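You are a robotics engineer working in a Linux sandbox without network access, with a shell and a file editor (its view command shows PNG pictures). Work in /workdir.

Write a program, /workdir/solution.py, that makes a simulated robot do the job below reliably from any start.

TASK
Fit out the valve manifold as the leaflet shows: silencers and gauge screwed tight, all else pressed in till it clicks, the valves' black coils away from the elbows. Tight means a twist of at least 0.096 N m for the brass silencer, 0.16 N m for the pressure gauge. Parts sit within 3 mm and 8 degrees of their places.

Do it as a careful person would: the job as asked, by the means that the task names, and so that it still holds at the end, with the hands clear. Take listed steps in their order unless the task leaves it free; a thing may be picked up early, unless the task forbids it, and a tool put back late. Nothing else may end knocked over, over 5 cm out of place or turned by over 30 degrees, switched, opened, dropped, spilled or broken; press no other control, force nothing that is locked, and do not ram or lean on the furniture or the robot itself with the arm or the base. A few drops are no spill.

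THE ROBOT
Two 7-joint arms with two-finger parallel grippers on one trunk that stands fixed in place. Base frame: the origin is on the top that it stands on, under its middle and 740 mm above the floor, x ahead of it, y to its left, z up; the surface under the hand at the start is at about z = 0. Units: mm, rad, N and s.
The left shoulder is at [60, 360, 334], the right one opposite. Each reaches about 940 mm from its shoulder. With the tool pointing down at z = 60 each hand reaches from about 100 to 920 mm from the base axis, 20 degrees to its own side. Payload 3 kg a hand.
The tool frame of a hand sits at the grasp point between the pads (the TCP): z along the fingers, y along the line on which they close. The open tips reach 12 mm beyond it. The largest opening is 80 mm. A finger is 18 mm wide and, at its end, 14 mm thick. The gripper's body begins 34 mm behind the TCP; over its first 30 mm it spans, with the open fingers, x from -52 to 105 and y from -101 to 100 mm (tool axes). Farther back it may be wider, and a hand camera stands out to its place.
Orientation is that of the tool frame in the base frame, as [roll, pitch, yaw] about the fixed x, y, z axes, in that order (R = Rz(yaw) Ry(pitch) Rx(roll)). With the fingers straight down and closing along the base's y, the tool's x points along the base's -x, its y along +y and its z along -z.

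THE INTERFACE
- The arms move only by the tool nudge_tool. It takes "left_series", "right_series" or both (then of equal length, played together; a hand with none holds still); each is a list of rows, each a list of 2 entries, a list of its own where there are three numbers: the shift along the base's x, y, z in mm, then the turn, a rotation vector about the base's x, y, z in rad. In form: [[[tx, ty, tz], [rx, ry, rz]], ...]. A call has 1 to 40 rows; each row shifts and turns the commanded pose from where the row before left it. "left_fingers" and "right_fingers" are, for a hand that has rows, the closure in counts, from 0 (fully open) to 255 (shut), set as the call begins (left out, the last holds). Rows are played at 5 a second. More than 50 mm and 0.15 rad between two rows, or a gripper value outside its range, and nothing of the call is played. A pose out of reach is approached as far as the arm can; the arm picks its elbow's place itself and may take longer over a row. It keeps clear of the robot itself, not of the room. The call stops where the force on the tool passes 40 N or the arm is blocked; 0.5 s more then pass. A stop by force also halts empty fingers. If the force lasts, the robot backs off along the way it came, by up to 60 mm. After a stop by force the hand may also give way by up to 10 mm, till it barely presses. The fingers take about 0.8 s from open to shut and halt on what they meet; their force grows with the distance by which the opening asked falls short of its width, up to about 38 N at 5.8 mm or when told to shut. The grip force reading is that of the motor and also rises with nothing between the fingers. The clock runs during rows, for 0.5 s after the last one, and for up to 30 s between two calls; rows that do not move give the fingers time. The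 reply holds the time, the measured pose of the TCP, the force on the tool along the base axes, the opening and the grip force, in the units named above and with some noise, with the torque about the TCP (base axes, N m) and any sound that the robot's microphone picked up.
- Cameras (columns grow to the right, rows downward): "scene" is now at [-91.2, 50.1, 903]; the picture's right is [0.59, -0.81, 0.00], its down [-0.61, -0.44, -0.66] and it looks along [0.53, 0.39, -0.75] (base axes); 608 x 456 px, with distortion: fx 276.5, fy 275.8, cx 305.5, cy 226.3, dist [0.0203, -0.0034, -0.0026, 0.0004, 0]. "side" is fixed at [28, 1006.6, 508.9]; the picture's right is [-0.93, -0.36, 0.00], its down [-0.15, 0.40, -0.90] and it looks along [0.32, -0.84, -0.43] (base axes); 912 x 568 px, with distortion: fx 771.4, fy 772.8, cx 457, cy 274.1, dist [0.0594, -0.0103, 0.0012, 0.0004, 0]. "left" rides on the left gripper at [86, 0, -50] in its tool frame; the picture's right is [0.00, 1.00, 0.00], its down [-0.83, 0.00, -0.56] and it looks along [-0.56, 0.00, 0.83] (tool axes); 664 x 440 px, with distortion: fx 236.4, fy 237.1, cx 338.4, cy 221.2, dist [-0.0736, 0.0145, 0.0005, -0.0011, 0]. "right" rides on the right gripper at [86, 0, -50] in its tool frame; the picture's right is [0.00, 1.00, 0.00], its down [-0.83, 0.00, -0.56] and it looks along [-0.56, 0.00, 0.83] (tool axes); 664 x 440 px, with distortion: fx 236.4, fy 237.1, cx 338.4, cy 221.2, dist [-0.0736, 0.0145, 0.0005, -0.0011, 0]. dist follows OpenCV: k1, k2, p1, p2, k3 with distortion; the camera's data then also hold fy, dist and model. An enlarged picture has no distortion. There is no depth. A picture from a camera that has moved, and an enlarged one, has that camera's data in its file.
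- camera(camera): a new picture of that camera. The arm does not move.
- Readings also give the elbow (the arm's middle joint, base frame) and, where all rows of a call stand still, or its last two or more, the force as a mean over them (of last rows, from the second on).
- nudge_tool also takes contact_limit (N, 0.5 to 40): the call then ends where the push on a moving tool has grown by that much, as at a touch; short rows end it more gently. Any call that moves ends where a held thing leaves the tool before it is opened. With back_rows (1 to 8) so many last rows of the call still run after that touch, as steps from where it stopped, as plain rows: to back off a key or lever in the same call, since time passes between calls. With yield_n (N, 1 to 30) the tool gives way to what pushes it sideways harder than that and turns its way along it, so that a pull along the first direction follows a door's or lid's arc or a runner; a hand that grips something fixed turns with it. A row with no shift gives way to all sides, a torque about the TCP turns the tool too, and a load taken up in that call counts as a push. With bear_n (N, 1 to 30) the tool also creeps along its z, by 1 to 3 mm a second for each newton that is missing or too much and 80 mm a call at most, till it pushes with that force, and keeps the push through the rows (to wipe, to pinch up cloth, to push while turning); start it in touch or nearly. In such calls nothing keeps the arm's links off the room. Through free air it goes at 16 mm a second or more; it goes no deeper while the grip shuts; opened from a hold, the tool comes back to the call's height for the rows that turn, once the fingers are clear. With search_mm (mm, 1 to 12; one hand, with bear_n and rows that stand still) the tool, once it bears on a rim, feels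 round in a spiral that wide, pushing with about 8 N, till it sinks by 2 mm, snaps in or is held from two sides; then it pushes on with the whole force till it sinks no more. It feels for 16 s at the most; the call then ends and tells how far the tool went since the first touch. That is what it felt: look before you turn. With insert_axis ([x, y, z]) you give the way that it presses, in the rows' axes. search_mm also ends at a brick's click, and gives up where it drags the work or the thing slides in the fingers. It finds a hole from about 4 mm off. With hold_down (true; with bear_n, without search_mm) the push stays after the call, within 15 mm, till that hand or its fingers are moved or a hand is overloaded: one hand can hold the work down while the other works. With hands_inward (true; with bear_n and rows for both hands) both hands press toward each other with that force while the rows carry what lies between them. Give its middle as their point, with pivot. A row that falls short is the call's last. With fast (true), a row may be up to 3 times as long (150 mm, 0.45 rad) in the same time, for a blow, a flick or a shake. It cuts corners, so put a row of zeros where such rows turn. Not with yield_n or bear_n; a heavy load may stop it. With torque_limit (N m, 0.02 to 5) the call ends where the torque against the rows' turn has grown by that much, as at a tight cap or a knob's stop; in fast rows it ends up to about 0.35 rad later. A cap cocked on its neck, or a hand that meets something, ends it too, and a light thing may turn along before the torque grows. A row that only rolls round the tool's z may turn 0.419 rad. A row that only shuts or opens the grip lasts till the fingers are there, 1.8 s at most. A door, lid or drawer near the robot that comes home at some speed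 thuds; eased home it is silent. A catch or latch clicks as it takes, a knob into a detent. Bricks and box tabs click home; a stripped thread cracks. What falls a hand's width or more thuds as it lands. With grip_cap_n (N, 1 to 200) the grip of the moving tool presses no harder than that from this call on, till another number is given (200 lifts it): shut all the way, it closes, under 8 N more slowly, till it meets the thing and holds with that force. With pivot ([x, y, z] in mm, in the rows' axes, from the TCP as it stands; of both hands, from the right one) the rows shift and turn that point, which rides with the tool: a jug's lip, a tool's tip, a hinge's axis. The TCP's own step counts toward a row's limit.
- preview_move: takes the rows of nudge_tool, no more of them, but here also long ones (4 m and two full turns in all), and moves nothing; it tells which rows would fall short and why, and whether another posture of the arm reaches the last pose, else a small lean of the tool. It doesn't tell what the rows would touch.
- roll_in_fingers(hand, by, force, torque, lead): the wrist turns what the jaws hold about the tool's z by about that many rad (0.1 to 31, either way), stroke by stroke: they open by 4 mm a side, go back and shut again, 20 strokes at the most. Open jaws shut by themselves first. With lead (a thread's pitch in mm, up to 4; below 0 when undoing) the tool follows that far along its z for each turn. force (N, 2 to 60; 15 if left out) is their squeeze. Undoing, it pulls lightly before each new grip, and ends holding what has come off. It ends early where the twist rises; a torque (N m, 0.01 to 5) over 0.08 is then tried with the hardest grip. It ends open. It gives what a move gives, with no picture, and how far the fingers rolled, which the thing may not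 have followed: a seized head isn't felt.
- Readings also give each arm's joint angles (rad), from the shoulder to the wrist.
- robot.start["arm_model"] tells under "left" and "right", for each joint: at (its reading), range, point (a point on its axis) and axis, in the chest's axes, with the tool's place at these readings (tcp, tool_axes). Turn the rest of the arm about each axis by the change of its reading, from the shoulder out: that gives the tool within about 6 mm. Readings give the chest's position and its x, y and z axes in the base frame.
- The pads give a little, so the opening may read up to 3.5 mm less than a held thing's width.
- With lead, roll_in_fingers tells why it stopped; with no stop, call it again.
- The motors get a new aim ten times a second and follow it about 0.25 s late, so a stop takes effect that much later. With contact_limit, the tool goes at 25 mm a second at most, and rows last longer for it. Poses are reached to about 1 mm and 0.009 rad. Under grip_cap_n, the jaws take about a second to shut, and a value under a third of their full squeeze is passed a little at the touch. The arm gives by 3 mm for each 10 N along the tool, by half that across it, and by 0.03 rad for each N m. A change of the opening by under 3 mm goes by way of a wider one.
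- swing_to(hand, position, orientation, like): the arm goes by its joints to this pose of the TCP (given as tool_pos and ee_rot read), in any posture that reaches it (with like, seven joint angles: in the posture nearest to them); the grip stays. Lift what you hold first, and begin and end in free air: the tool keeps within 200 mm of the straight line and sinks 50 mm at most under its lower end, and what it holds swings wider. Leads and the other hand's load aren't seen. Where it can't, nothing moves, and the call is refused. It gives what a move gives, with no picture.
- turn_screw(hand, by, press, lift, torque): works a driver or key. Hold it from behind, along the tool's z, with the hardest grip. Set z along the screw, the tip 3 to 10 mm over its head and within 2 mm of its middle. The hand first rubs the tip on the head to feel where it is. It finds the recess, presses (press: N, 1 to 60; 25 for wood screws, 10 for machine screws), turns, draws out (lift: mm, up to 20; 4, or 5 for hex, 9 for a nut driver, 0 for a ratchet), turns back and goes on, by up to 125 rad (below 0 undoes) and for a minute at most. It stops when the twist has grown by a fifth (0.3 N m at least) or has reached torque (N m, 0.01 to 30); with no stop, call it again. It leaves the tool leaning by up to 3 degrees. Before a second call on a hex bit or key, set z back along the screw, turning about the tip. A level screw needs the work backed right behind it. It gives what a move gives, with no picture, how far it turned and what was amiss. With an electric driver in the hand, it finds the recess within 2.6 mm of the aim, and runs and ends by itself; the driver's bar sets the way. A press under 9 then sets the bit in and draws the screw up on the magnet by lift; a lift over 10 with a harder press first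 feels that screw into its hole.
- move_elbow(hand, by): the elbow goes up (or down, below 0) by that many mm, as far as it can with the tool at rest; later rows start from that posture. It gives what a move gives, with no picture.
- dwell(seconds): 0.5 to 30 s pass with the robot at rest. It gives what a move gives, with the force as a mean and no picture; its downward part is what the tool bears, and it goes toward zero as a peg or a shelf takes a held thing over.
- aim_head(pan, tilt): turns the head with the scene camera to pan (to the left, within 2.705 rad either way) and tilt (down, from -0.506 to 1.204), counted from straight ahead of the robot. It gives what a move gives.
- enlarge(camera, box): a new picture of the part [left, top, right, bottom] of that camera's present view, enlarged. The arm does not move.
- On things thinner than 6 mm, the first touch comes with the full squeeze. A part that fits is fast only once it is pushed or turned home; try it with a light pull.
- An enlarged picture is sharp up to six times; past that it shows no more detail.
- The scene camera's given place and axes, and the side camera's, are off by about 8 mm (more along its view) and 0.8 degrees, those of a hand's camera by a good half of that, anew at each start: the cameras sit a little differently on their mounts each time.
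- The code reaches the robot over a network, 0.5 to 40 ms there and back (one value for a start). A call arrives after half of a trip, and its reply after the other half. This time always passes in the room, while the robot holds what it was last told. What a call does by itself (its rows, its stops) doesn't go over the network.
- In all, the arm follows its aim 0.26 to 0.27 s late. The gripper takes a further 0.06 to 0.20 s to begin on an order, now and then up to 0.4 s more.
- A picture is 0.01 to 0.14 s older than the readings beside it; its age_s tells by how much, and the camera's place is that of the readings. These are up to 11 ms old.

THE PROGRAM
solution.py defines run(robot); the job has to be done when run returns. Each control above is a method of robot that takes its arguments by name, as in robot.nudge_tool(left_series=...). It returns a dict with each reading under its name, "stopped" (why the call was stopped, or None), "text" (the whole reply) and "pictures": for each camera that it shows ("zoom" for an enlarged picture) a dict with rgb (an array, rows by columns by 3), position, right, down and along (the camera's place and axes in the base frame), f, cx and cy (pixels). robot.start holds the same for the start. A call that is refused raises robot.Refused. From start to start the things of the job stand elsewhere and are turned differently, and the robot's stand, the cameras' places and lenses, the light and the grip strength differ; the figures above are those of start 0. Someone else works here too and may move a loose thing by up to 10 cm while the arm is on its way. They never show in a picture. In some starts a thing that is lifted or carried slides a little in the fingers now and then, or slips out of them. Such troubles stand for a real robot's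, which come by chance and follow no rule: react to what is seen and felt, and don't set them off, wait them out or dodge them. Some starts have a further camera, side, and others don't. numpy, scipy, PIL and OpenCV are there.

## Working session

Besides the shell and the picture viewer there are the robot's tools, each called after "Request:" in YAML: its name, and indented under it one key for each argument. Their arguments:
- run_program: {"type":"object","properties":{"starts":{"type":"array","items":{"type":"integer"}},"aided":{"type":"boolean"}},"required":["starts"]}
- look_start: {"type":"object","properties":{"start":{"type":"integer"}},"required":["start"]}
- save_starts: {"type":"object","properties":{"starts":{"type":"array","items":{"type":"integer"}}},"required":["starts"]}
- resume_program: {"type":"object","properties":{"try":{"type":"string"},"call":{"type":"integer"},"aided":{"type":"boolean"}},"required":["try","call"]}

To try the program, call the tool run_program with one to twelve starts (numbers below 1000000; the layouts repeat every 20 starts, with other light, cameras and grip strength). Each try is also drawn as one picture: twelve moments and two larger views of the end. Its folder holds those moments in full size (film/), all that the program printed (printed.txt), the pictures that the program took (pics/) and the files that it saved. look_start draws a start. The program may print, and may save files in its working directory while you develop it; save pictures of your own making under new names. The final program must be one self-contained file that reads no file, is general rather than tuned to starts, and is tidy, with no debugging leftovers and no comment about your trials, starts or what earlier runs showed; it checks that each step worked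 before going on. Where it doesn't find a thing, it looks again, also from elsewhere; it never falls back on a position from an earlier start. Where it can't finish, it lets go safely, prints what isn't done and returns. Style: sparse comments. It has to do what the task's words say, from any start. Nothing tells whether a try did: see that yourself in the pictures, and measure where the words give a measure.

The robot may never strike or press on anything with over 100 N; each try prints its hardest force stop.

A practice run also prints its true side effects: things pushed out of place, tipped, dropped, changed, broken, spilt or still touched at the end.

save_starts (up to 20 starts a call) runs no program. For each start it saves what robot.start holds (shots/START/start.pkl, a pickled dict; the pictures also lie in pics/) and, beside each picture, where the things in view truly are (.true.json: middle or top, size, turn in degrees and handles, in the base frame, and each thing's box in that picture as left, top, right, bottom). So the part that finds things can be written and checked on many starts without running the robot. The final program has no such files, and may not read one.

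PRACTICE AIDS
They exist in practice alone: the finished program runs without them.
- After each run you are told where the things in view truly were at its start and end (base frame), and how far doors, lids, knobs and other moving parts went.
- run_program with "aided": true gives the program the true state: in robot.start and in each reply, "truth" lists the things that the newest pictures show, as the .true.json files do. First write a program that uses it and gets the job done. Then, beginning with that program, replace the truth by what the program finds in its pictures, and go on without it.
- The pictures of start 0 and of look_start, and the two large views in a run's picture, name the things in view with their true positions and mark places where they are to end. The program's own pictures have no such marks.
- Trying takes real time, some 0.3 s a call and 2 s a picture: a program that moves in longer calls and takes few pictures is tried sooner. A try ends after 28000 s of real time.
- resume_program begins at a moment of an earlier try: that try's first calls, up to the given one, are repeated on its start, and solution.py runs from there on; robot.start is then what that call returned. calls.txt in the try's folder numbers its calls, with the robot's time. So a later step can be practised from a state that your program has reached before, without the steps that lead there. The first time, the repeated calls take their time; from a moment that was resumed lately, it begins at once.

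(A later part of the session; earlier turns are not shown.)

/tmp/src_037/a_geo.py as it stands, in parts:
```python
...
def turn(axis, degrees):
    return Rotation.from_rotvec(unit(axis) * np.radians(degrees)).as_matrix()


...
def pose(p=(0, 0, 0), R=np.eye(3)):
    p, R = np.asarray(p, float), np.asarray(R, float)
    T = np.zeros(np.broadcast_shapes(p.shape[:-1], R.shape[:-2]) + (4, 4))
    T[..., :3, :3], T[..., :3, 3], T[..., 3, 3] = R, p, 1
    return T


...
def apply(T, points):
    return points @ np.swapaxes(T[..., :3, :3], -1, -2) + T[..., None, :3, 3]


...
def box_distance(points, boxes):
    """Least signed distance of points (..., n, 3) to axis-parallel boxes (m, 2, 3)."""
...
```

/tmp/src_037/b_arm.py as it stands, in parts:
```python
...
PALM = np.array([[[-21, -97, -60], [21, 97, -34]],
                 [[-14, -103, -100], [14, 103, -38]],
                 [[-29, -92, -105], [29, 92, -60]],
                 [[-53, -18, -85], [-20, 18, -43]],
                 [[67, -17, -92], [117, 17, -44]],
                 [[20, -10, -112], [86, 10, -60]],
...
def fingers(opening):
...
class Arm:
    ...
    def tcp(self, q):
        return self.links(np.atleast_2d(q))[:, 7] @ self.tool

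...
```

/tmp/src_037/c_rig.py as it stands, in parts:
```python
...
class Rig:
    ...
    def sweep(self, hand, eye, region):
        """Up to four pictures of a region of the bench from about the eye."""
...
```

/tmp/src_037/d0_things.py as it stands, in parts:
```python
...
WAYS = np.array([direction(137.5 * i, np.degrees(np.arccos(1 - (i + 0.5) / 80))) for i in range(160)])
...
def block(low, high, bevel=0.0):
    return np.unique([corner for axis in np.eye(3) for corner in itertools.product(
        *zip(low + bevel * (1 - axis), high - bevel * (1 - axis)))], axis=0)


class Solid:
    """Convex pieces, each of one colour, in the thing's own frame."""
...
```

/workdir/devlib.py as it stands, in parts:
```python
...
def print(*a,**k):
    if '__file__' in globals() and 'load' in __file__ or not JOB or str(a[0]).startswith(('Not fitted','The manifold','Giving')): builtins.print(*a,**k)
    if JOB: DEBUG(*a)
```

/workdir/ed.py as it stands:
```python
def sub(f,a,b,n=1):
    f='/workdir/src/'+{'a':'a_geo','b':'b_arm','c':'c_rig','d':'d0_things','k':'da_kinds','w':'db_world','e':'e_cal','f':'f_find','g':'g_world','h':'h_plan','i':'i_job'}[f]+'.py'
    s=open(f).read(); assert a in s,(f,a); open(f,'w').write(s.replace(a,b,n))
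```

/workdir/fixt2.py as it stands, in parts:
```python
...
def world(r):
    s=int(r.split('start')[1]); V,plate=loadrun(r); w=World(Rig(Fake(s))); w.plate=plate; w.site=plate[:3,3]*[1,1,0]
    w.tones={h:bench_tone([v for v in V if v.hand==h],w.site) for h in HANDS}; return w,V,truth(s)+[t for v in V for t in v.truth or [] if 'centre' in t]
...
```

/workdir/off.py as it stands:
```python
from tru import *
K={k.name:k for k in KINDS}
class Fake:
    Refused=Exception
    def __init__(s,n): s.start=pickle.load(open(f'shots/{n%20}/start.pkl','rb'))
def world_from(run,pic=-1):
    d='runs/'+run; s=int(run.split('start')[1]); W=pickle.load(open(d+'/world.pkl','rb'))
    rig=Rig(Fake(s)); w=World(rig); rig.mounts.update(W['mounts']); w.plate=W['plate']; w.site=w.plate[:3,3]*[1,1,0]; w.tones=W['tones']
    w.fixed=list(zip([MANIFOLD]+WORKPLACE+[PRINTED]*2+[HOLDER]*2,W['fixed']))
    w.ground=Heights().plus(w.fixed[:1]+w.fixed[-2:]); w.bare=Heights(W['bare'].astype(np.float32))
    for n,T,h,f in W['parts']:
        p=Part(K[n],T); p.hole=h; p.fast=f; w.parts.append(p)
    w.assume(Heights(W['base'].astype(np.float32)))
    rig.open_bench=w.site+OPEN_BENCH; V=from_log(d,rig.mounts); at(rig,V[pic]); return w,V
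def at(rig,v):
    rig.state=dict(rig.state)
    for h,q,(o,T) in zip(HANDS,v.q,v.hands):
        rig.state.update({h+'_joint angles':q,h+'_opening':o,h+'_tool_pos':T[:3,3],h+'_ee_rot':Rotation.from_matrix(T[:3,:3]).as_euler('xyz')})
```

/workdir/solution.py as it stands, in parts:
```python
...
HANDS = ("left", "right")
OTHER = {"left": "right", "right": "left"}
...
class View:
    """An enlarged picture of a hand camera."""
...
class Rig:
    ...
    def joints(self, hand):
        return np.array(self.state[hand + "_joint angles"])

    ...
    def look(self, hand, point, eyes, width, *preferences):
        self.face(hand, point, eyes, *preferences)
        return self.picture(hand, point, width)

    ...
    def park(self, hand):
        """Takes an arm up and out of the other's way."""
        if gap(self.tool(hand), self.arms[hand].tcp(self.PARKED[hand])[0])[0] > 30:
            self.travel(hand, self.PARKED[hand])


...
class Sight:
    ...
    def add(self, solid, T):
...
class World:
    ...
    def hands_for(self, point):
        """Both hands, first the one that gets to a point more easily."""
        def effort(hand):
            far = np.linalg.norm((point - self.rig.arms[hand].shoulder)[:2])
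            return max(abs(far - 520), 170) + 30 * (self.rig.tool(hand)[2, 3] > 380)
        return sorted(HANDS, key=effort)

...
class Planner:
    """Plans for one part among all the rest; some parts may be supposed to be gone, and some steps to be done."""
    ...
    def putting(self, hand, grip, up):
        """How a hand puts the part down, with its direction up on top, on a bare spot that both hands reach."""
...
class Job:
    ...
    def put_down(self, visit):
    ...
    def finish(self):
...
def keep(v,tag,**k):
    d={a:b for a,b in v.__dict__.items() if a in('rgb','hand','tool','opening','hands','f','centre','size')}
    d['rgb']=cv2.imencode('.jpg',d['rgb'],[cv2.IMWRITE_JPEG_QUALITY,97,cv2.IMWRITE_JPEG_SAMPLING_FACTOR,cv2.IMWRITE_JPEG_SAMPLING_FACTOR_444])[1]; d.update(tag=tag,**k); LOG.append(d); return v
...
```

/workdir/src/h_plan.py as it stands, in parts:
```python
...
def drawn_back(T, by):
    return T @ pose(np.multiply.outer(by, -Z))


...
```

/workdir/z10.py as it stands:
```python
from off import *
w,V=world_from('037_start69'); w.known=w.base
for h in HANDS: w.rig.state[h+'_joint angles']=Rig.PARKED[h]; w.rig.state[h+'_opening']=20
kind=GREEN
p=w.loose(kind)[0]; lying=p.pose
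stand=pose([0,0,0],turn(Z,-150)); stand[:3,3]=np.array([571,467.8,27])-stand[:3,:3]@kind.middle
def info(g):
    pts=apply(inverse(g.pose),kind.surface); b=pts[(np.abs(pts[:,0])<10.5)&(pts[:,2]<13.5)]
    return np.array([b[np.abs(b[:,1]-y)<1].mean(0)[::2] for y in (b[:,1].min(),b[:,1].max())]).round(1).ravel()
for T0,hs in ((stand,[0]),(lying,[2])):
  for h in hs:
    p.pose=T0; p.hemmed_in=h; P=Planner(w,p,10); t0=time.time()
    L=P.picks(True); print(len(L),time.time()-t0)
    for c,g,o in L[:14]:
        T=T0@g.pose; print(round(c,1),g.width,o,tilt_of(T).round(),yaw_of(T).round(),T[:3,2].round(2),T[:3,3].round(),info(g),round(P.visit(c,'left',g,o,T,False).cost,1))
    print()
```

```bash
cd /workdir && cat src/d0_things.py src/e_cal.py
```

```text
# ---------------------------------------------------------------- the things of the job

PLATE_HEIGHT = 26.0
STATIONS = (63, 27, -9, -45)
HOLES = np.array([[x, y, 0] for y in STATIONS for x in (-34, -1, 29)]
                 + [[-26, 109, 0], [26, 109, 0], [0, -103, 0]], float)
BORES = np.array([4.2, 4.7, 3.2] * 4 + [5.1, 5.1, 6.7])
CHAMFER = [1.0, 1.2]


WAYS = np.array([direction(137.5 * i, np.degrees(np.arccos(1 - (i + 0.5) / 80))) for i in range(160)])

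# Ranges of hue, of chroma and of lightness against the bench.
COLOURS = {"bench": (118, 170, 0.135, 0.34, -9, 9), "blue": (100, 140, 0.38, 9, -9, 9),
           "green": (185, 240, 0.3, 9, -9, 9), "brass": (276, 302, 0.3, 9, -9, 9),
           "orange": (299, 338, 0.5, 9, -9, 9), "red": (343, 376, 0.5, 9, -9, 9),
           "black": (0, 440, -1, 0.16, -9, -0.35), "dark": (0, 440, -1, 0.11, -9, -0.05),
           "grey": (0, 440, -1, 0.125, -1.1, 0.75), "metal": (0, 440, -1, 0.125, -1.1, 9),
           "cream": (0, 440, -1, 0.125, -0.7, 9), "paper": (0, 440, -1, 0.15, -0.5, 9),
           "robot": (0, 440, -1, 9, -9, 9)}
TINT = {name: number for number, name in enumerate(COLOURS)}
VIVID = [TINT[name] for name in ("green", "brass", "orange", "red")]


def ring(radius, z, n=24):
    angles = np.arange(n) * 2 * np.pi / n
    return np.c_[radius * np.cos(angles), radius * np.sin(angles), np.full(n, float(z))]


def rod(radius, low, high, bevels=(0, 0), n=24):
    return np.unique(np.vstack([ring(radius - bevels[0], low, n), ring(radius, low + bevels[0], n),
                                ring(radius, high - bevels[1], n), ring(radius - bevels[1], high, n)]), axis=0)


def block(low, high, bevel=0.0):
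    return np.unique([corner for axis in np.eye(3) for corner in itertools.product(
        *zip(low + bevel * (1 - axis), high - bevel * (1 - axis)))], axis=0)


class Solid:
    """Convex pieces, each of one colour, in the thing's own frame."""

    def __init__(self, *pieces):
        self.tints = np.array([TINT[colour] for colour, _ in pieces])
        self.corners = [corners for _, corners in pieces]
        self.planes = [np.unique(ConvexHull(c).equations.round(5), axis=0) for c in self.corners]
        self.hull = np.vstack(self.corners)
        self.low, self.high = self.hull.min(0), self.hull.max(0)
        self.middle, self.radius = (self.low + self.high) / 2, np.linalg.norm(self.high - self.low) / 2

    def depths(self, eyes, rays):
        """How many ray lengths ahead each piece is met."""
        met = []
        for planes in self.planes:
            slope = rays @ planes[:, :3].T + 1e-12
            t = -(eyes @ planes[:, :3].T + planes[:, 3]) / slope
            enter, leave = np.where(slope < 0, t, -np.inf).max(-1), np.where(slope > 0, t, np.inf).min(-1)
            met.append(np.where((enter < leave) & (leave > 0), enter, np.inf))
        return np.array(met)

    def looks(self):
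        """Seen from each of the WAYS: points on it and just round it, their colours, which lie round it, their area."""
        cell, count = self.radius / 22, 240
        grid = np.stack(np.meshgrid(*[np.arange(-28, 29) * cell] * 2), -1)
        looks = []
        for way in WAYS:
            across = unit(np.cross(way, [0.6, 0.8, 0.01]))
            eyes = self.middle + grid @ [across, np.cross(way, across)] + way * self.radius
            met = self.depths(eyes, -way)
            away, nearest = ndimage.distance_transform_edt(np.isinf(met.min(0)), return_indices=True)
            met = met[:, nearest[0], nearest[1]]
            chosen = np.argwhere(away < np.where(np.isin(self.tints[met.argmin(0)], VIVID), 4.5, 2.3))
            i, j = chosen[np.linspace(0, len(chosen) - 1, count).astype(int)].T
            met = met[:, i, j]
            looks.append((eyes[i, j] - met.min(0)[:, None] * way, self.tints[met.argmin(0)], away[i, j] > 0,
                          len(chosen) * cell ** 2 / count))
        points, colours, outside, areas = (np.array(column) for column in zip(*looks))
        counts = np.bincount(colours.ravel())
        rarity = np.clip(np.sqrt(counts.max() / counts[colours]), 1, 3)
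        # Shadows look black and much looks like metal.
        trust = np.select([colours == TINT["metal"], colours == TINT["black"]], [0.7, rarity * rarity / 3], rarity)
        return points, colours, outside, areas[:, None] * trust


def sample(image, pixels):
    flat = pixels.reshape(len(pixels), -1, 2).astype(np.float32)
    values = cv2.remap(image, flat, None, cv2.INTER_LINEAR, borderMode=cv2.BORDER_REPLICATE)
    return values.reshape(pixels.shape[:-1] + image.shape[2:])


def depths(solid, T, view, pixels):
    camera = inverse(T) @ view.pose
    return solid.depths(camera[:3, 3], view.rays(pixels, camera))


def outline(solid, T, view, spacing):
    """Points on the visible rims of a solid, their outward normals in the picture, and their pieces."""
    points, normals, pieces = [], [], []
    for k, corners in enumerate(solid.corners):
        pixels = view.project(apply(T, corners))
        hull = cv2.convexHull(pixels.astype(np.float32), returnPoints=False)[:, 0]
        hull = np.r_[hull, hull[0]]
        edges = np.diff(pixels[hull], axis=0)
        way = np.r_[0, np.cumsum(np.linalg.norm(edges, axis=1))]
        at = np.arange(spacing / 2, min(way[-1], 1500 * spacing), spacing)
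        points.append(np.transpose([np.interp(at, way, c) for c in corners[hull].T]))
        normals.append(unit(edges[np.searchsorted(way, at) - 1])[:, ::-1] * [1, -1])
        pieces.append(np.full(len(at), k))
    points, normals, pieces = np.vstack(points), np.vstack(normals), np.concatenate(pieces)
    pixels = view.project(apply(T, points))
    both = np.array([pixels - normals, pixels + 1.5 * normals])
    inner, outer = np.moveaxis(depths(solid, T, view, both), 1, 0)
    near = inner[pieces, np.arange(len(pieces))]
    alike = np.isfinite(outer.min(0)) & (solid.tints[outer.argmin(0)] == solid.tints[pieces])
    shown = view.shows(pixels, 4) & np.isfinite(near) & (near <= inner.min(0) + 0.05) & ~alike
    return points[shown], normals[shown], pieces[shown]


def find_edges(view, pixels, normals, reach):
    """Where, along each normal and within about reach pixels, the colour changes, and how surely."""
    steps = np.arange(-2 * reach - 2, 2 * reach + 2.1, 0.5)
    profile = np.log(sample(smoothed(view), pixels[:, None] + steps[:, None] * normals[:, None]) + 14)
    light = profile.mean(2, keepdims=True)
    change = np.linalg.norm(np.gradient(profile - 0.72 * light, axis=1), axis=2) * 2
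    merit = change * np.exp(-0.5 * (steps / reach) ** 2)
    peak = (change >= np.roll(change, 1, 1)) & (change > np.roll(change, -1, 1))
    k = np.clip((merit * peak).argmax(1), 1, len(steps) - 2)
    a, b, c = (change[np.arange(len(k)), k + i] for i in (-1, 0, 1))
    offsets = steps[k] + np.clip(0.25 * (a - c) / np.minimum(a - 2 * b + c, -1e-6), -0.5, 0.5)
    return offsets, np.clip((b - 0.008) / 0.03, 0, 1) * (np.abs(offsets) < 2 * reach)


# ---------------------------------------------------------------- the manifold and the cameras' mounts

def hole_spots(view, z):
    """Pixels at the middles of round dark spots on light metal."""
    grey = cv2.GaussianBlur(view.rgb.astype(np.float32).mean(2), (0, 0), 1)
    scale = view.f / np.linalg.norm(view.on_plane(view.size / 2, z) - view.pose[:3, 3])
    around = cv2.morphologyEx(grey, cv2.MORPH_CLOSE, np.ones((int(scale * 20) | 1,) * 2, np.uint8))
    _, _, stats, middles = cv2.connectedComponentsWithStats(
        ((grey < 0.75 * around) & (around > 60)).astype(np.uint8))
    area = stats[:, 4] / scale ** 2
    return middles[(area > 12) & (area < 260) & (stats[:, 4] > 0.55 * stats[:, 2] * stats[:, 3])]


def find_manifold(views):
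    """The manifold's rough pose from pictures taken at one place, or None."""
    spots = np.vstack([v.on_plane(hole_spots(v, PLATE_HEIGHT), PLATE_HEIGHT) for v in views]) @ [1, 1j, 0]
    pattern = HOLES[:, :2] @ [1, 1j]
    best, found = 13.5, None
    for i, j in ((0, 11), (2, 9), (1, 14), (10, 12)):
        turns = (spots[:, None] - spots) / (pattern[j] - pattern[i])
        for b, a in np.argwhere(np.abs(np.abs(turns) - 1) < 0.04):
            misses = np.abs(((pattern - pattern[i]) * turns[b, a] + spots[a])[:, None] - spots).min(1)
            score = np.clip(2 - misses / 2, 0, 1).sum()
            if score > best:
                middle = spots[a] - pattern[i] * turns[b, a]
                best, found = score, pose([middle.real, middle.imag, PLATE_HEIGHT],
                                          turn(Z, np.angle(turns[b, a], deg=True)))
    return found


def rough_holes(view, plate):
    """Rows of hole number and pixel, from the dark spots."""
    pixels = hole_spots(view, plate[2, 3])
    if not len(pixels):
        return np.zeros((0, 3))
    offsets = view.on_plane(pixels, plate[2, 3]) - apply(plate, HOLES)[:, None]
    near = offsets[np.linalg.norm(offsets, axis=2) < 15]
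    if not len(near):
        return np.zeros((0, 3))
    shift = near[(np.linalg.norm(near[:, None] - near, axis=2) < 3).sum(1).argmax()]
    hole, spot = np.nonzero(np.linalg.norm(offsets - shift, axis=2) < 3)
    return np.c_[hole, pixels[spot]]


def exact_holes(view, plate):
    """Rows of hole number and pixel, from both rims of each hole's chamfer."""
    grey = np.sqrt(cv2.GaussianBlur(view.rgb.astype(np.float32).mean(2), (0, 0), 0.9))
    slopes = np.dstack([cv2.Sobel(grey, -1, 1, 0), cv2.Sobel(grey, -1, 0, 1)])
    grid = np.stack(np.meshgrid(*[np.linspace(-1, 1, 17)] * 2), -1).reshape(-1, 1, 2)
    rows = []
    for i, (hole, bore) in enumerate(zip(HOLES, BORES)):
        rims = view.project(apply(plate, hole + np.array([ring(bore + CHAMFER[0], 0, 40),
                                                          ring(bore, -CHAMFER[1], 40)])))
        if not view.shows(rims, 10).all():
            continue
        normals = unit(np.roll(rims, 1, 1) - np.roll(rims, -1, 1))[..., ::-1].reshape(-1, 2) * [1, -1]
        shift = np.zeros(2)
        for reach in (6, 1):
            tried = shift + grid * reach
            across = (sample(slopes, rims.reshape(-1, 2) + tried) * normals).sum(-1)
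            shift = tried[np.sqrt(np.abs(across)).sum(1).argmax(), 0]
        rows.append([i, *(view.project(apply(plate, hole[None]))[0] + shift)])
    return np.reshape(rows, (-1, 3))


def calibrate(views, plate, mounts):
    """Corrects the mounts; gives the manifold's pose and what is left of the error in mm."""
    def unpack(x):
        return ({h: stepped(CAMERA, x[6 * i:6 * i + 6]) for i, h in enumerate(HANDS)},
                pose([x[12], x[13], PLATE_HEIGHT], turn(Z, x[14])))

    def misses(x):
        errors, T = unpack(x)
        holes = apply(T, HOLES)
        parts = [(v.on_plane(s[:, 1:], PLATE_HEIGHT, v.tool @ errors[v.hand]) - holes[s[:, 0].astype(int)])[:, :2]
                 for v, s in zip(views, seen) if len(s) > 5]
        # An error that is common to a whole picture comes from one reading and counts less.
        return np.concatenate([(p - 0.87 * p.mean(0)).ravel() for p in parts]
                              + [x[:12] * np.tile(np.repeat([0.03, 12], 3), 2)])

    x = np.r_[np.zeros(12), plate[:2, 3], np.degrees(rotvec(plate[:3, :3])[2])]
    for find, scatter in ((rough_holes, 0.5), (exact_holes, 0.2), (exact_holes, 0.2)):
        seen = [find(v, plate) for v in views]
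        fit = least_squares(misses, x, x_scale="jac", loss="soft_l1", f_scale=scatter)
        x = fit.x
        errors, plate = unpack(x)
        mounts.update(errors)
    return plate, np.percentile(np.abs(fit.fun), 80)
```

```bash
cd /workdir && cat src/f_find.py
```

```text
# ---------------------------------------------------------------- finding things by their colours

SURE = 1.05


def tones(view):
    """Red against green, blue against green, and lightness, at half the picture's size."""
    red, green, blue = np.log(smoothed(view)[::2, ::2] + 6).transpose(2, 0, 1)
    return np.dstack([red - green, blue - green, (red + green + blue) / 3])


def bench_tone(views, site):
    """The commonest tone of the bench round the manifold."""
    spots = np.mgrid[-120:230:5, -390:310:5, :1].reshape(3, -1).T
    spots = site + spots[(np.abs(spots[:, :2] - [15, 0]) > [85, 165]).any(1) & (np.abs(spots[:, 0] - 165) > 55)]
    pixels = [view.project(spots) for view in views]
    every = np.vstack([tones(view)[tuple(p[view.shows(p, 2), ::-1].T.astype(int) // 2)]
                       for view, p in zip(views, pixels)])
    return np.median(every[np.linalg.norm((every - np.median(every, 0))[:, :2], axis=1) < 0.09], 0)


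@functools.lru_cache(maxsize=None)
def hand_solid(opening):
    return Solid(*[("robot", block(*box)) for box in np.vstack([fingers(opening), PALM[:1]])])


class Sight:
    """How well each pixel fits each colour, and what the known things in a picture already account for."""

    def __init__(self, view, bench, known):
        self.view = view
        a, b, light = (tones(view) - bench + [-0.17, 0.12, 0.1]).astype(np.float32).transpose(2, 0, 1)
        measures = (np.degrees(np.arctan2(b, a)) - 40) % 360 + 40, np.hypot(a, b), light
        self.fits = np.ones((len(COLOURS),) + a.shape, np.float32)
        for fit, ranges in zip(self.fits, COLOURS.values()):
            for value, low, high, soft in zip(measures, ranges[::2], ranges[1::2], (8, 0.05, 0.4)):
                fit *= np.clip(np.minimum(value - low, high - value) / soft + 0.5, 0, 1)
        deep = np.clip((-1.1 - light) / 0.3, 0, 1) * (measures[1] < 0.33)
        self.fits[TINT["black"]] = np.maximum(self.fits[TINT["black"]], deep)
        self.fits[TINT["bench"]] *= 1 - 0.6 * deep
        # What is small and stands out from a holder or from the manifold is no part of it.
        window = np.ones((int(11 * min(view.scale(view.on_plane(view.size / 2, 20)), 6)) | 1,) * 2)
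        light = cv2.blur(light, (3, 3))
        for colour, way in (("dark", cv2.MORPH_TOPHAT), ("metal", cv2.MORPH_BLACKHAT)):
            self.fits[TINT[colour]] *= np.clip(2 - cv2.morphologyEx(light, way, window) / 0.25, 0, 1)
        self.depth, self.explained = np.full(a.shape, np.inf, np.float32), self.fits[0].copy()
        self.behind, self.fits = np.zeros(a.shape, np.uint8), (self.fits * 255 + 0.5).astype(np.uint8)
        self.depth[[0, -1]] = self.depth[:, [0, -1]] = 0
        for solid, T in [(hand_solid(round(opening)), T) for opening, T in view.hands] + list(known):
            self.add(solid, T)

    def cells(self, pixels):
        return tuple(np.clip(pixels[..., k] / 2 + 0.5, 0, self.depth.shape[1 - k] - 1).astype(int) for k in (1, 0))

    def add(self, solid, T):
        rows, columns = self.cells(self.view.project(apply(T, solid.hull)))
        i, j = np.mgrid[rows.min():rows.max() + 1, columns.min():columns.max() + 1]
        met = depths(solid, T, self.view, np.dstack([j, i]) * 2)
        front = met.min(0) < self.depth[i, j]
        i, j, met = i[front], j[front], met[:, front]
        self.depth[i, j], self.behind[i, j] = met.min(0), solid.tints[met.argmin(0)]
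        self.explained[i, j] = self.fits[self.behind[i, j], i, j] / 255

    def evidence(self, colours, cells=(Ellipsis,)):
        fit = self.fits[(colours,) + cells] / np.float32(255)
        return fit - np.maximum(self.explained[cells], 0.5 - 0.5 * fit)


def agreement(solid, poses, sights):
    """For each pose, the area that speaks for it less the area against it; and its area in view."""
    points, colours, outside, areas = solid.looks
    total, shown = np.zeros((2, len(poses)))
    for sight, rows in itertools.product(sights, batches(np.arange(len(poses)), 400)):
        camera = inverse(poses[rows]) @ sight.view.pose
        way = ((camera[:, :3, 3] - solid.middle) @ WAYS.T).argmax(1)
        local = (points[way] - camera[:, None, :3, 3]) @ camera[:, :3, :3]
        cells = sight.cells(local[..., :2] * (sight.view.f / np.maximum(local[..., 2:], 1)) + sight.view.centre)
        seen = (local[..., 2] > 1) & (local[..., 2] < sight.depth[cells] + 2)
        value = sight.evidence(colours[way], cells)
        value = np.where(outside[way], -np.maximum(value, 0), value)
        total[rows] += (value * seen * areas[way]).sum(1)
        shown[rows] += ((seen & ~outside[way]) * areas[way]).sum(1)
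    return total, shown


def showing(sights, point, radius):
    return [s for s in sights if s.view.shows(s.view.project(point), -radius * s.view.scale(point))]


def unrest(kind, poses, ground):
    """From 0 to 1, how far a part would float above or sink into the ground."""
    points = apply(poses, kind.skin)
    above, below = (points[..., 2] - heights.under(points) for heights in ground.bounds)
    misses = np.maximum(above.min(-1), -below.min(-1))
    body = kind.skin[:, 2] > -0.1
    in_hole = (poses[..., 2, 2] > 0.97) & (ground.under(poses[..., :3, 3]) > 15)
    seated = np.maximum(above[..., body].min(-1), -below[..., body].min(-1))
    return np.clip((np.where(in_hole, np.minimum(misses, seated), misses) - 1.5) / 6, 0, 1)


def climb(solid, poses, sights, spread, ground=None, rounds=12, tries=20):
    """Each pose wanders towards more agreement, by steps that shrink from spread (3 mm, 3 degrees)."""
    middle = pose(solid.middle)
    poses, rows = poses @ middle, np.arange(len(poses))
    for size in np.geomspace(1, 0.15, rounds):
        steps = RNG.normal(0, size, (len(poses), tries, 6)) * np.r_[spread[:3], np.radians(spread[3:])]
        steps *= RNG.random(steps.shape) < 0.6
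        steps[:, 0] = 0
        turns = Rotation.from_rotvec(steps[..., 3:].reshape(-1, 3)).as_matrix().reshape(-1, tries, 3, 3)
        tried = pose(poses[:, None, :3, 3] + steps[..., :3], turns @ poses[:, None, :3, :3])
        flat = tried.reshape(-1, 4, 4) @ inverse(middle)
        scores, shown = agreement(solid, flat, sights)
        if ground:
            scores -= 0.2 * shown * unrest(solid, flat, ground)
        scores = scores.reshape(-1, tries)
        poses = tried[rows, scores.argmax(1)]
    order = np.argsort(-scores.max(1))
    return poses[order] @ inverse(middle)


def resting_poses(kind, piece, spot, floor):
    """Ways in which a part may stand or lie with one piece about a spot, and the group that each belongs to."""
    rolls = (0, 90, 180, 270) if kind.repeat == 360 else (0,)
    stances = [turn(Y, tilt) for tilt in (0, 180)] + [turn(Y, t) @ turn(Z, r) for t in (60, 90) for r in rolls]
    shifts = np.array([[x, y, 0] for x in (-1, 0, 1) for y in (-1, 0, 1)]) * kind.radius / 4.5
    anchor, poses, groups = kind.corners[piece].mean(0), [], []
    for k, stance in enumerate(stances):
        lowest = ((kind.hull - anchor) @ stance.T)[:, 2].min()
        for z in {0, floor, max(floor - kind.stem, 0) * (k == 0)}:
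            for yaw in range(0, 360 if k > 1 or kind.repeat == 360 else 1, 20):
                R = turn(Z, yaw) @ stance
                poses.append(pose(np.r_[spot[:2], z - lowest] - R @ anchor + shifts, R))
                groups += [4 * k + yaw // 90] * len(shifts)
    return np.concatenate(poses), np.array(groups)


def likely_spots(kind, piece, sights, region):
    """Places on the bench where the pictures agree on a patch of a piece's colour, each with a merit."""
    grid = np.stack(np.mgrid[region[0, 0]:region[1, 0]:4, region[0, 1]:region[1, 1]:4, 8:59:10], -1).astype(np.float32)
    main = kind.tints[piece]
    others = set(kind.tints) - {main, TINT["metal"]}
    width = np.sort(np.ptp(kind.corners[piece], axis=0))[:2].mean()
    sums, counts = np.zeros(grid.shape[:3]), np.full(grid.shape[:3], 0.7)
    for sight in sights:
        view = sight.view
        size = view.scale(view.on_plane(view.size / 2, 15)) / 2
        patch = np.maximum(sight.evidence(main), 0)
        patch = cv2.GaussianBlur(patch, (0, 0), size * width / 4) - cv2.blur(patch, (int(size * kind.radius * 2),) * 2)
        if others:
            trim = cv2.blur(np.max([sight.evidence(colour) for colour in others], 0), (2, 2))
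            patch *= np.maximum(cv2.dilate(trim, np.ones((int(size * kind.radius * 2),) * 2)), 0.4)
        cells = sight.cells(view.project(grid))
        seen = (grid - view.pose[:3, 3]) @ view.pose[:3, 2] < sight.depth[cells]
        sums += patch[cells] * seen
        counts += seen
    merit = sums / counts
    peaks = np.argwhere((merit == ndimage.maximum_filter(merit, (7, 7, 11))) & (merit > 0.04))
    return [(merit[tuple(p)], piece, grid[tuple(p)]) for p in peaks]


def refine(solid, T, sights, reaches=(2, 1.2, 0.7, 0.5), stiffness=(0.3,) * 6, axes=np.eye(3)):
    """Fits a solid's rims to the edges in the pictures; also gives the share of the rims that found one.

    Stiffness holds it to the given pose, for each mm along and each degree about the axes.
    """
    prior = T
    hold = np.array(stiffness) * np.repeat([1, 180 / np.pi], 3)
    hold = hold[:, None] * np.kron(np.eye(2), axes.T)
    for reach in reaches:
        rows, misses, weights = [np.zeros((0, 6))], [[]], [[]]
        for sight in sights:
            view = sight.view
            scale = view.scale(apply(T, solid.middle[None])[0])
            points, normals, _ = outline(solid, T, view, max(scale * solid.radius / 25, 2.5))
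            points = apply(T, points)
            pixels = view.project(points)
            depth = (points - view.pose[:3, 3]) @ view.pose[:3, 2]
            free = np.all([depth < sight.depth[sight.cells(pixels + k * normals)] + 4 for k in (-2, 3)], 0)
            if free.sum() < 3:
                continue
            points, normals, pixels = points[free], normals[free], pixels[free]
            offsets, sure = find_edges(view, pixels, normals, max(reach * scale, 1.2))
            slopes = np.transpose([((view.project(points + e * 0.01) - pixels) * normals).sum(1) for e in (X, Y, Z)])
            slopes *= 100 / scale
            rows.append(np.c_[slopes, np.cross(points - T[:3, 3], slopes)])
            misses.append(offsets / scale)
            weights.append(sure * min(scale / 3, 1.5))
        rows, misses, weights = np.vstack(rows), np.concatenate(misses), np.concatenate(weights)
        step = np.zeros(6)
        for _ in range(6):
            w = weights / (1 + ((misses - rows @ step) / (0.4 * reach)) ** 2)
            step = np.linalg.solve(rows.T * w @ rows + hold.T @ hold,
                                   rows.T * w @ misses + hold.T @ hold @ difference(T, prior))
        T = stepped(T, step)
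    found = (weights > 0.15) & (np.abs(misses - rows @ step) < 0.6)
    return T, found.sum() / (len(found) + 10)


def quality(solid, T, sights):
    total, shown = agreement(solid, T[None], sights)
    return total[0] / (shown[0] + 0.2 * solid.radius ** 2)


def unlike(kind, A, B):
    axes = 0 if kind.repeat == 360 else 2
    return np.abs(A[:3, axes:3] - B[:3, axes:3]).max() > 0.35 or np.linalg.norm(A[:3, 3] - B[:3, 3]) > 6


def mark(kind, T, sights, ground=None, **options):
    """A pose after fitting, and its mark: about 1.4 for the real thing."""
    T, edges = refine(kind, T, sights, **options)
    return T, quality(kind, T, sights) + edges - (0.4 * unrest(kind, T, ground) if ground else 0)


def distinct(kind, poses):
    kept = []
    for T in poses:
        if all(unlike(kind, T, U) for U in kept):
            kept.append(T)
    return kept


def examine(kind, piece, spot, sights, ground, effort):
    """The best pose, with its mark, for a part that has one piece at about a spot."""
    poses, groups = resting_poses(kind, piece, spot, ground.under(spot + ring(8, 0, 6)).max())
    scores, shown = agreement(kind, poses, sights)
    order = np.argsort(-scores + 0.1 * shown * unrest(kind, poses, ground))
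    firsts = order[np.sort(np.unique(groups[order], return_index=True)[1])]
    firsts = firsts[(np.arange(len(firsts)) < 3 * effort) | (groups[firsts] < 4)]
    poses = climb(kind, poses[firsts], sights, (4, 4, 0, 0, 0, 12), ground, rounds=8, tries=14)
    if quality(kind, poses[0], sights) < 0.08:
        return poses[0], 0
    upright = [T for T in poses if T[2, 2] > 0.99][:2]
    freed = climb(kind, poses[:2 * effort], sights, (2, 2, 2, 8, 8, 6), ground, rounds=10, tries=16)
    poses = distinct(kind, upright) + distinct(kind, freed)[:effort]
    fitted = sorted((mark(kind, T, sights, ground, reaches=(2, 1.2)) for T in poses), key=lambda f: -f[1])
    return max((mark(kind, T, sights, ground, reaches=(1.2, 0.7, 0.5)) for T, _ in fitted[:2]), key=lambda f: f[1])


def polish(kind, T, sights, ground):
    """Tries the poses that look much the same, and those close by."""
    body = pose(kind.corners[0].mean(0))
    best = mark(kind, T, sights, ground)
    for a, b in itertools.product((0, 90, 180, 270), (0, 180)):
        twin = T @ body @ pose(R=turn(X, a) @ turn(Z, b)) @ inverse(body)
        if unlike(kind, T, twin) and quality(kind, twin, sights) > quality(kind, T, sights) - 0.3:
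            best = max(best, mark(kind, twin, sights, ground), key=lambda f: f[1])
    for _ in range(4 if best[0][2, 2] > 0.998 else 16):
        near = stepped(best[0] @ body, RNG.normal(0, [1, 1, 1.5, 0.12, 0.12, 0.08])) @ inverse(body)
        best = max(best, mark(kind, near, sights, ground), key=lambda f: f[1])
    return best


def fit_held(kind, expected, sights, tool):
    """The pose of a part between the fingers, with its mark; it may have slid or swung in them."""
    axes, spins = tool[:3, :3], {1: [0], 60: [0, 20, 40], 360: [0, 8, -8]}
    guesses = [expected @ pose(R=turn(Z, yaw)) for yaw in spins[kind.repeat]]
    firm = max((mark(kind, T, sights, stiffness=(0.7, 1.5, 0.7, 1, 1, 0.7), axes=axes) for T in guesses),
               key=lambda f: f[1])
    swung = np.array([tool @ pose(R=turn(Y, angle)) @ inverse(tool) @ firm[0] for angle in (0, 0, 15, -15, 40, -40)])
    loose = distinct(kind, [firm[0], *climb(kind, swung, sights, (3, 3, 3, 4, 4, 4))])[:4]
    loose = max((mark(kind, T, sights, stiffness=(0.2, 0.5, 0.2, 0.3, 0.1, 0.3), axes=axes) for T in loose),
                key=lambda f: f[1])
    DEBUG("   held", firm[1], loose[1], local(expected, firm[0], axes), local(expected, loose[0], axes))  # DEV
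    return loose if loose[1] > firm[1] + 0.06 else firm


def search(kind, sights, region, ground, count):
    """Where in a region of the bench count parts of a kind may be, as poses with their marks, the best first."""
    spots = [spot for piece in kind.cues for spot in likely_spots(kind, piece, sights, region)]
    found = []
    for _, piece, spot in sorted(spots, key=lambda spot: -spot[0])[:8 + 6 * count]:
        sure = [T for T, merit in found if merit > SURE]
        if len(sure) < count and all(np.linalg.norm(kind.centre(T) - spot) > kind.radius for T in sure):
            found.append(examine(kind, piece, spot, showing(sights, spot, kind.radius / 2), ground, 3))
    kept = []
    for T, merit in sorted(found, key=lambda f: -f[1]):
        if all(np.linalg.norm(kind.centre(T) - kind.centre(U)) > max(kind.radius / 2, 14) for U, _ in kept):
            kept.append((T, merit))
    return kept


def find_fixture(solid, sights, region):
    """The pose of a large thing that stands flat on the bench, about square to the robot."""
    poses = pose(np.mgrid[region[0, 0]:region[1, 0]:25, region[0, 1]:region[1, 1]:35, :1].reshape(3, -1).T)
    poses = poses[np.argsort(-agreement(solid, poses, sights)[0])[:4]]
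    T = climb(solid, poses, sights, (12, 12, 0, 0, 0, 5), rounds=16)[0]
    return refine(solid, T, sights, (8, 4, 2, 1), (0.1, 0.1, 30, 30, 30, 0.1))[0]


def clutter(sights, region):
    """The heights of all else that stands on the bench, and where the bench has been seen to be bare."""
    (left, near), (right, far) = region[:, :2].astype(int) // 2 * 2
    grid = np.stack(np.mgrid[left:right:2, near:far:2, 5:62:7], -1).astype(np.float32)
    plain, odd = np.zeros((2,) + grid.shape[:3])
    for sight in sights:
        cells = sight.cells(sight.view.project(grid))
        seen = (grid - sight.view.pose[:3, 3]) @ sight.view.pose[:3, 2] < sight.depth[cells]
        seen &= sight.behind[cells] != TINT["robot"]
        seen &= sight.evidence(TINT["black"], cells) < 0.3
        plain += seen * (sight.explained[cells] > 0.3)
        odd += seen * (sight.explained[cells] <= 0.3)
    filled = ndimage.binary_opening(odd > 5 * plain, np.ones((3, 3, 1)))
    levels = np.cumprod(filled, axis=2).sum(2)
    maps = Heights(), Heights()
    for heights, values in zip(maps, (np.where(levels > 1, 7 * levels + 3, 0), plain[..., 0] > 0)):
        i, j = heights.cells(np.array([left, near]))
        heights.grid[i:i + right - left, j:j + far - near] = np.kron(values, np.ones((2, 2)))
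    return maps
```

```bash
cd /workdir && grep -n "wedged" src/h_plan.py; cat /tmp/a0.txt; python -c "
from z2 import *
print([(l,n) for l,n,T in cases])"; pgrep -af "python" | cut -c1-100
```

```text
105:                    wedged, shallow = max(abs(touched[:, 0].mean()) - 5, 0), max(touched[:, 1].mean() - 5, 0)
108:                    found.append((skew / 4 + 3 * wedged + shallow, grip))
4 blanking module [195. 311.   9.] [(inf, 2), (inf, 5), (19.2, 8)]
14 blanking module [212. 317.   9.] [(inf, 1), (inf, 5), (18.6, 10)]
9 green valve [275. 255.   9.] [(inf, 3), (21.1, 6)]
[(4, 'blanking module'), (10, 'orange valve'), (14, 'blanking module'), (5, 'elbow'), (9, 'green valve'), (13, 'elbow'), (15, 'orange valve'), (19, 'orange valve')]
```

```bash
cd /workdir && sed -n 84,112p src/h_plan.py; python z10.py | head -8; ls -la src/ ; ls -la __pycache__ 2>/dev/null | head -3
```

```text
def rough_grips(kind, T, hemmed_in):
    """Grips from any side, for tight places; the part may turn as the fingers close on it."""
    found, leans, ends = [], [turn(Y, pitch) for pitch in range(-50, 51, 5)], 4 if hemmed_in > 1 else 2
    if hemmed_in:
        leans += [turn(Y, pitch) @ turn(X, roll) for pitch in range(-63, 64, 7) for roll in (-12, -6, 0, 6, 12)]
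    for yaw, lean in itertools.product(range(0, 360, 5), leans):
        R = T[:3, :3].T @ pointing_down(yaw) @ lean
        points = (kind.surface - kind.middle) @ R
        for along in kind.radius / 4.5 * np.arange(-ends, ends + 1):
            strip = points[np.abs(points[:, 0] - along) < 10.5] - along * X
            tcp = np.array([[along, 0, strip[:, 2].min(initial=0) + depth] for depth in (-3, 3)])
            back = off_the_bench(T @ pose(kind.middle + tcp @ R.T, R), 2 * np.abs(strip[:, 1]).max(initial=0))
            for z in set((tcp[:, 2] - back).round(2)):
                between = strip[strip[:, 2] < z + 13.5]
                if len(between) < 30 or points[:, 2].min() < z - 30:
                    continue
                low, high = between[:, 1].min(), between[:, 1].max()
                touched = np.array([between[np.abs(between[:, 1] - y) < 1].mean(0)[::2] for y in (low, high)])
                if 7 < high - low < 66 and touched[:, 1].max() < z + 9.5:
                    # Caught by the same edge of both pads, a part is squeezed out like a wedge.
                    wedged, shallow = max(abs(touched[:, 0].mean()) - 5, 0), max(touched[:, 1].mean() - 5, 0)
                    skew = np.linalg.norm(touched[0] - touched[1]) + np.abs(touched[:, 0]).max() + abs(along) / 3
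                    grip = Grip(pose(kind.middle + R @ [along, (low + high) / 2, z], R), 2 * np.ceil((high - low) / 2))
                    found.append((skew / 4 + 3 * wedged + shallow, grip))
    return found


def top_side(kind, grip):
79 2.0331969261169434
3.4 28.0 41.0 20.0 65.0 [ 0.31 -0.14 -0.94] [554. 460.  60.] [0.2 8.9 2.8 8.6] 3.6
5.7 58.0 71.0 5.0 5.0 [ 0.01 -0.09 -1.  ] [571. 470.  51.] [-6.3  4.5  3.1  7.2] 5.7
5.8 46.0 59.0 0.0 65.0 [ 0.  0. -1.] [561. 467.  51.] [ 0.5  5.6 -9.7  8.1] 5.8
6.3 26.0 39.0 15.0 65.0 [ 0.23 -0.11 -0.97] [549. 462.  58.] [-6.4  8.9 -4.5  6.9] 6.5
6.5 40.0 53.0 5.0 65.0 [ 0.08 -0.04 -1.  ] [558. 465.  52.] [-1.4  5.9 -8.6  8.4] 6.5
6.6 42.0 55.0 25.0 175.0 [-0.04 -0.42 -0.91] [563. 462.  55.] [-8.9  6.2 -0.3  5.6] 6.7
6.6 40.0 53.0 5.0 70.0 [ 0.08 -0.03 -1.  ] [558. 464.  52.] [ 0.8  5.4 -7.8  8.7] 6.6
total 148
drwxr-xr-x 2 agent agent  4096 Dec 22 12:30 .
drwxr-xr-x 8 agent agent  4096 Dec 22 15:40 ..
-rw-r--r-- 1 agent agent  4324 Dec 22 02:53 a_geo.py
-rw-r--r-- 1 agent agent  7152 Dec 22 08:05 b_arm.py
-rw-r--r-- 1 agent agent 19950 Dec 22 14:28 c_rig.py
-rw-r--r-- 1 agent agent  7028 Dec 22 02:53 d0_things.py
-rw-r--r-- 1 agent agent  3816 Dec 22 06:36 da_kinds.py
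-rw-r--r-- 1 agent agent  3161 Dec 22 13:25 db_world.py
-rw-r--r-- 1 agent agent  4614 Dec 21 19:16 e_cal.py
-rw-r--r-- 1 agent agent 16970 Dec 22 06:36 f_find.py
-rw-r--r-- 1 agent agent 10546 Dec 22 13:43 g_world.py
-rw-r--r-- 1 agent agent 23960 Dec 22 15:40 h_plan.py
-rw-r--r-- 1 agent agent 21498 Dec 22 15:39 i_job.py
```

```bash
cd /workdir && python - <<'E'
from ed import sub
sub('h','max(touched[:, 1].mean() - 5, 0)','max(touched[:, 1].mean() - z - 5, 0)')
sub('i','for attempt in range(3):','for _ in range(3):')
sub('i','for _ in range(30):','for _ in range(40):')
sub('i','''        hand = world.hands_for(world.site)[0]
        rig.park(OTHER[hand])
''','''        hand = world.hands_for(world.site)[0]
''')
sub('i','''            with contextlib.suppress(Trouble):
                views.append(rig.look(hand, point, eyes, 230''','''            with contextlib.suppress(Trouble):
                rig.park(OTHER[hand])
                views.append(rig.look(hand, point, eyes, 230''')
sub('i','''    def finish(self):
        with contextlib.suppress(Trouble):
            if self.part:
                self.put_down(Planner(self.world, self.part).putting(self.hand, self.grip))
        for hand in HANDS:
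''','''    def finish(self):
        """Puts down a part that is still held and takes the arms away."""
        for _ in range(3):
            with contextlib.suppress(Trouble):
                if self.part:
                    self.put_down(Planner(self.world, self.part).putting(self.hand, self.grip))
        for hand in HANDS * 2:
''')
sub('c','''        view = View(zoom, hand, self)
        keep(view, TAG[0], q=[self.joints(h) for h in HANDS], time=self.state["time"], truth=TRUTH[0])  # DEV
        return view
''','''        keep(View(zoom, hand, self), TAG[0], q=[self.joints(h) for h in HANDS], time=self.state["time"], truth=TRUTH[0])  # DEV
        return View(zoom, hand, self)
''')
E
cat > final.sh <<'E'
#!/bin/bash
cat src/*.py | grep -v '# DEV$' > solution.py && python -c "import ast;ast.parse(open('solution.py').read())"
E
chmod +x final.sh; ./final.sh; python z10.py | head -5
python - <<'E'
import ast,re,collections,builtins
s=open('/workdir/solution.py').read(); t=ast.parse(s)
words=collections.Counter(re.findall(r'[A-Za-z_]\w*',s))
defs=set()
for n in ast.walk(t):
    if isinstance(n,(ast.FunctionDef,ast.ClassDef)): defs.add(n.name)
    if isinstance(n,ast.Name) and isinstance(n.ctx,ast.Store): defs.add(n.id)
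    if isinstance(n,ast.Attribute) and isinstance(n.ctx,ast.Store): defs.add(n.attr)
    if isinstance(n,ast.arg): defs.add(n.arg)
    if isinstance(n,ast.alias): defs.add(n.asname or n.name)
    if isinstance(n,ast.ExceptHandler) and n.name: defs.add(n.name)
print('once',[d for d in defs if words[d]<2])
print('undefined',{n.id for n in ast.walk(t) if isinstance(n,ast.Name) and n.id not in defs and not hasattr(builtins,n.id)})
for f in ast.walk(t):
    if isinstance(f,ast.FunctionDef):
        st={n.id for n in ast.walk(f) if isinstance(n,ast.Name) and isinstance(n.ctx,ast.Store)}|{a.arg for a in f.args.args}
        ld={n.id for n in ast.walk(f) if isinstance(n,ast.Name) and isinstance(n.ctx,ast.Load)}
        if st-ld-{'_','self'}: print('unused',f.name,st-ld-{'_','self'})
la={n.attr for n in ast.walk(t) if isinstance(n,ast.Attribute) and isinstance(n.ctx,ast.Load)}
print('attr never read',{n.attr for n in ast.walk(t) if isinstance(n,ast.Attribute) and isinstance(n.ctx,ast.Store)}-la)
for i,l in enumerate(s.split('\n'),1):
    if len(l)>120: print(i,len(l),l.strip()[:150])
print(len(s.split('\n')))
E
grep -n "DEV\|open(\|pickle" solution.py
```

```text
79 2.314326047897339
6.5 58.0 71.0 5.0 5.0 [ 0.01 -0.09 -1.  ] [571. 470.  51.] [-6.3  4.5  3.1  7.2] 6.5
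7.2 28.0 41.0 20.0 65.0 [ 0.31 -0.14 -0.94] [554. 460.  60.] [0.2 8.9 2.8 8.6] 7.4
7.4 46.0 59.0 0.0 -5.0 [ 0.  0. -1.] [577. 476.  51.] [-10.    3.    0.3   6.2] 7.4
7.5 46.0 59.0 10.0 170.0 [-0.03 -0.17 -0.98] [566. 464.  52.] [-9.9  4.2  6.1  4.3] 7.5
once ['run']
undefined set()
unused __init__ {'fit'}
attr never read set()
855 121 MANIFOLD = Solid(("metal", block([-48, -130, -26], [48, 130, 0], 1)), ("metal", block([-11, -146, -26], [11, 146, -18])))
1504 126 views += self.rig.sweep(hand, np.r_[np.minimum(region.mean(0)[:2] + shift, self.site[:2] + 220), 350], region)
1593 123 free = ~((np.abs(wide[..., 0]) < 10.5) & (wide[..., 2] < 13.5)).any(1) & (points[:, 2].min() - tcp[:, 2] > -30)
1650 122 return box_distance(apply(stations, points), np.vstack([PALM, fingers(width)]) if spacing else fingers(width)).min(-1)
1836 121 for x, y, z, yaw, pitch in itertools.product((330, 400), (-60, 60), (150, 220), (0, 35, -35), range(0, 360, 30)):
1844 124 give, take = drawn_back(T @ held.pose, np.array([0, 35, 70])), drawn_back(T @ taken.pose, np.array([70, 35, 0]))
2059 121 middle = np.array([pose([x, 0, 170], turn(Z, yaw) @ R) for x in (340, 400) for yaw in range(0, 360, 30)])
2369
```

```bash
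cd /workdir && python - <<'E'
from ed import sub
sub('k','''MANIFOLD = Solid(("metal", block([-48, -130, -26], [48, 130, 0], 1)), ("metal"''','''MANIFOLD = Solid(("metal", block([-48, -130, -26], [48, 130, 0], 1)),
                 ("metal"''')
sub('g','''            with contextlib.suppress(Trouble):
                views += self.rig.sweep(hand, np.r_[np.minimum(region.mean(0)[:2] + shift, self.site[:2] + 220), 350], region)
''','''            eye = np.r_[np.minimum(region.mean(0)[:2] + shift, self.site[:2] + 220), 350]
            with contextlib.suppress(Trouble):
                views += self.rig.sweep(hand, eye, region)
''')
sub('h','''            free = ~((np.abs(wide[..., 0]) < 10.5) & (wide[..., 2] < 13.5)).any(1) & (points[:, 2].min() - tcp[:, 2] > -30)
''','''            free = ~((np.abs(wide[..., 0]) < 10.5) & (wide[..., 2] < 13.5)).any(1)
            free &= points[:, 2].min() - tcp[:, 2] > -30
''')
sub('h','''    return box_distance(apply(stations, points), np.vstack([PALM, fingers(width)]) if spacing else fingers(width)).min(-1)
''','''    boxes = np.vstack([PALM, fingers(width)]) if spacing else fingers(width)
    return box_distance(apply(stations, points), boxes).min(-1)
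''')
sub('h','''        for x, y, z, yaw, pitch in itertools.product((330, 400), (-60, 60), (150, 220), (0, 35, -35), range(0, 360, 30)):
''','''        for x, y, z, yaw, pitch in itertools.product((330, 400), (-60, 60), (150, 220), (0, 35, -35),
                                                     range(0, 360, 30)):
''')
sub('h','''            give, take = drawn_back(T @ held.pose, np.array([0, 35, 70])), drawn_back(T @ taken.pose, np.array([70, 35, 0]))
''','''            give, take = drawn_back(T @ held.pose, [0, 35, 70]), drawn_back(T @ taken.pose, [70, 35, 0])
''')
sub('i','''                middle = np.array([pose([x, 0, 170], turn(Z, yaw) @ R) for x in (340, 400) for yaw in range(0, 360, 30)])
''','''                middle = np.array([pose([x, 0, 170], turn(Z, yaw) @ R)
                                   for x in (340, 400) for yaw in range(0, 360, 30)])
''')
sub('d','''CHAMFER = [1.0, 1.2]


WAYS''','''CHAMFER = [1.0, 1.2]

WAYS''')
E
./final.sh; (timeout 560 python mock.py 20 25 22 28 > /tmp/n0.txt 2>&1 &); timeout 560 python mock.py 37 29 21 33 34 > /tmp/n1.txt 2>&1; sleep 20; cat /tmp/n0.txt /tmp/n1.txt | cut -c1-250
```

```text
20 111s silr blulA put sill gaur blur oral blal grel elbr elbrR put elbl pass elblR put elbr plul CARRY n60/943 far65 edge14 high0 near0 right0 []
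25 88s silr silr gaul pass blur orar blar grelR put grer elbr elbl pass elbl pass plur CARRY n52/752 far3 edge10 high0 near0 right0 []
22 155s silr sill put sill pass plurA put gaul pass blul pass orar blal pass grer elbr elbr elbrR put elbl pass plul pass CARRY n74/1002 far6 edge0 high0 near0 right0 []
28 115s silr silrR put sill pass gaur blul pass oral put orar blar grel elbr elbr elbl plur CARRY n68/921 far14 edge0 high18 near0 right0 []
37 83s silr silr gaur blur oral blal put blar grel pass elbr elbr elblR put elbr plur CARRY n53/942 far7 edge1 high0 near0 right0 []
29 78s silr silr gaul fasten blur oral blal grelR put grer elbr elbr elbrR put elbr plur CARRY n55/774 far89 edge0 high36 near0 right0 []
21 119s silr silr gaur blur oralR put orar blar put blar grel elbr elbr elblR put elbr !no free way for the arm! !no free way for the arm! put elbr plur CARRY n59/923 far67 edge0 high0 near0 right0 []
33 91s silr silr gaur blur oral pass blar grer elbr elblR put elbr elbrR put elbl pass plur CARRY n42/501 far13 edge0 high0 near0 right0 []
34 88s silr silr gaur blur put blul pass orar blal grer elbr elbr elbrR put elbl pass plur CARRY n52/713 far4 edge2 high0 near0 right0 []
```

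```bash
cd /workdir && cat z7.py; grep -n "NOROUTE" -B3 /tmp/mock21.txt | cut -c1-260; grep -n -B3 "TROUBLE no free" runs/037_start77/debug.txt | cut -c1-220
```

```text
from mock import *
import mock
for s,sel in eval(sys.argv[1]):
    w=world_of(s); rig=w.rig; rig.open_bench=w.site+OPEN_BENCH
    for h,goal,state,loads,floor in pickle.load(open(f'/tmp/fl/fails{s}.pkl','rb'))[slice(*sel)]:
        rig.state,rig.loads,rig.floor=state,loads,Heights(floor.astype(np.float32)); e=np.array([rig.joints(h),goal])
        c=rig.clearance(h,e); k=np.array(GAPS).argmin(0); out=[]; t0=time.time()
        for _ in range(5):
            try: out.append(len(oroute(rig,h,goal,True)))
            except Trouble: out.append(0)
        print(s,h[0],len(loads[h])>0,rig.arms[h].tcp(e)[:,:3,3].round().tolist(),c.round(),k,rig.leeway(h,e).round(),out,round(time.time()-t0),flush=True)
123-held elbow [266.  -96.5  76.7] t69.2 y-95 1.5 13
124-onward 2.3039621414816183 inf
125-insert right 2.3039621414816183 23.0 29.999999999999876 [ 4.95 -0.39 24.61]
126:NOROUTE left [ 1.47 -0.31 -0.25  2.85  2.43  0.01 -1.84] [ 0.15 -0.45  0.    0.95  0.    1.3   0.  ] [ 0.76  0.29  0.04  2.41  0.2   1.14 -0.23] 9.720651388168335
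--
128-held elbow [266.  -96.5  76.7] t69.2 y-95 1.5 13
129-onward 6.303962141481616 inf
130-insert right 6.303962141481616 23.0 29.9999999999998 [ 4.95 -0.39 24.61]
131:NOROUTE left [ 1.47 -0.31 -0.25  2.85  2.43  0.01 -1.84] [ 0.15 -0.45  0.    0.95  0.    1.3   0.  ] [ 0.76  0.29  0.04  2.41  0.2   1.14 -0.23] 9.232257604598999
131-1314 #117 [c401] onward 1.98 inf
132-1314 #117 [c401] insert left 1.98 65.00 0.81 [15.19 -5.99 14.91]
133-1348 #117 blanking module: no free way for the arm
134:1348 #117 [c403] TROUBLE no free way for the arm 
```

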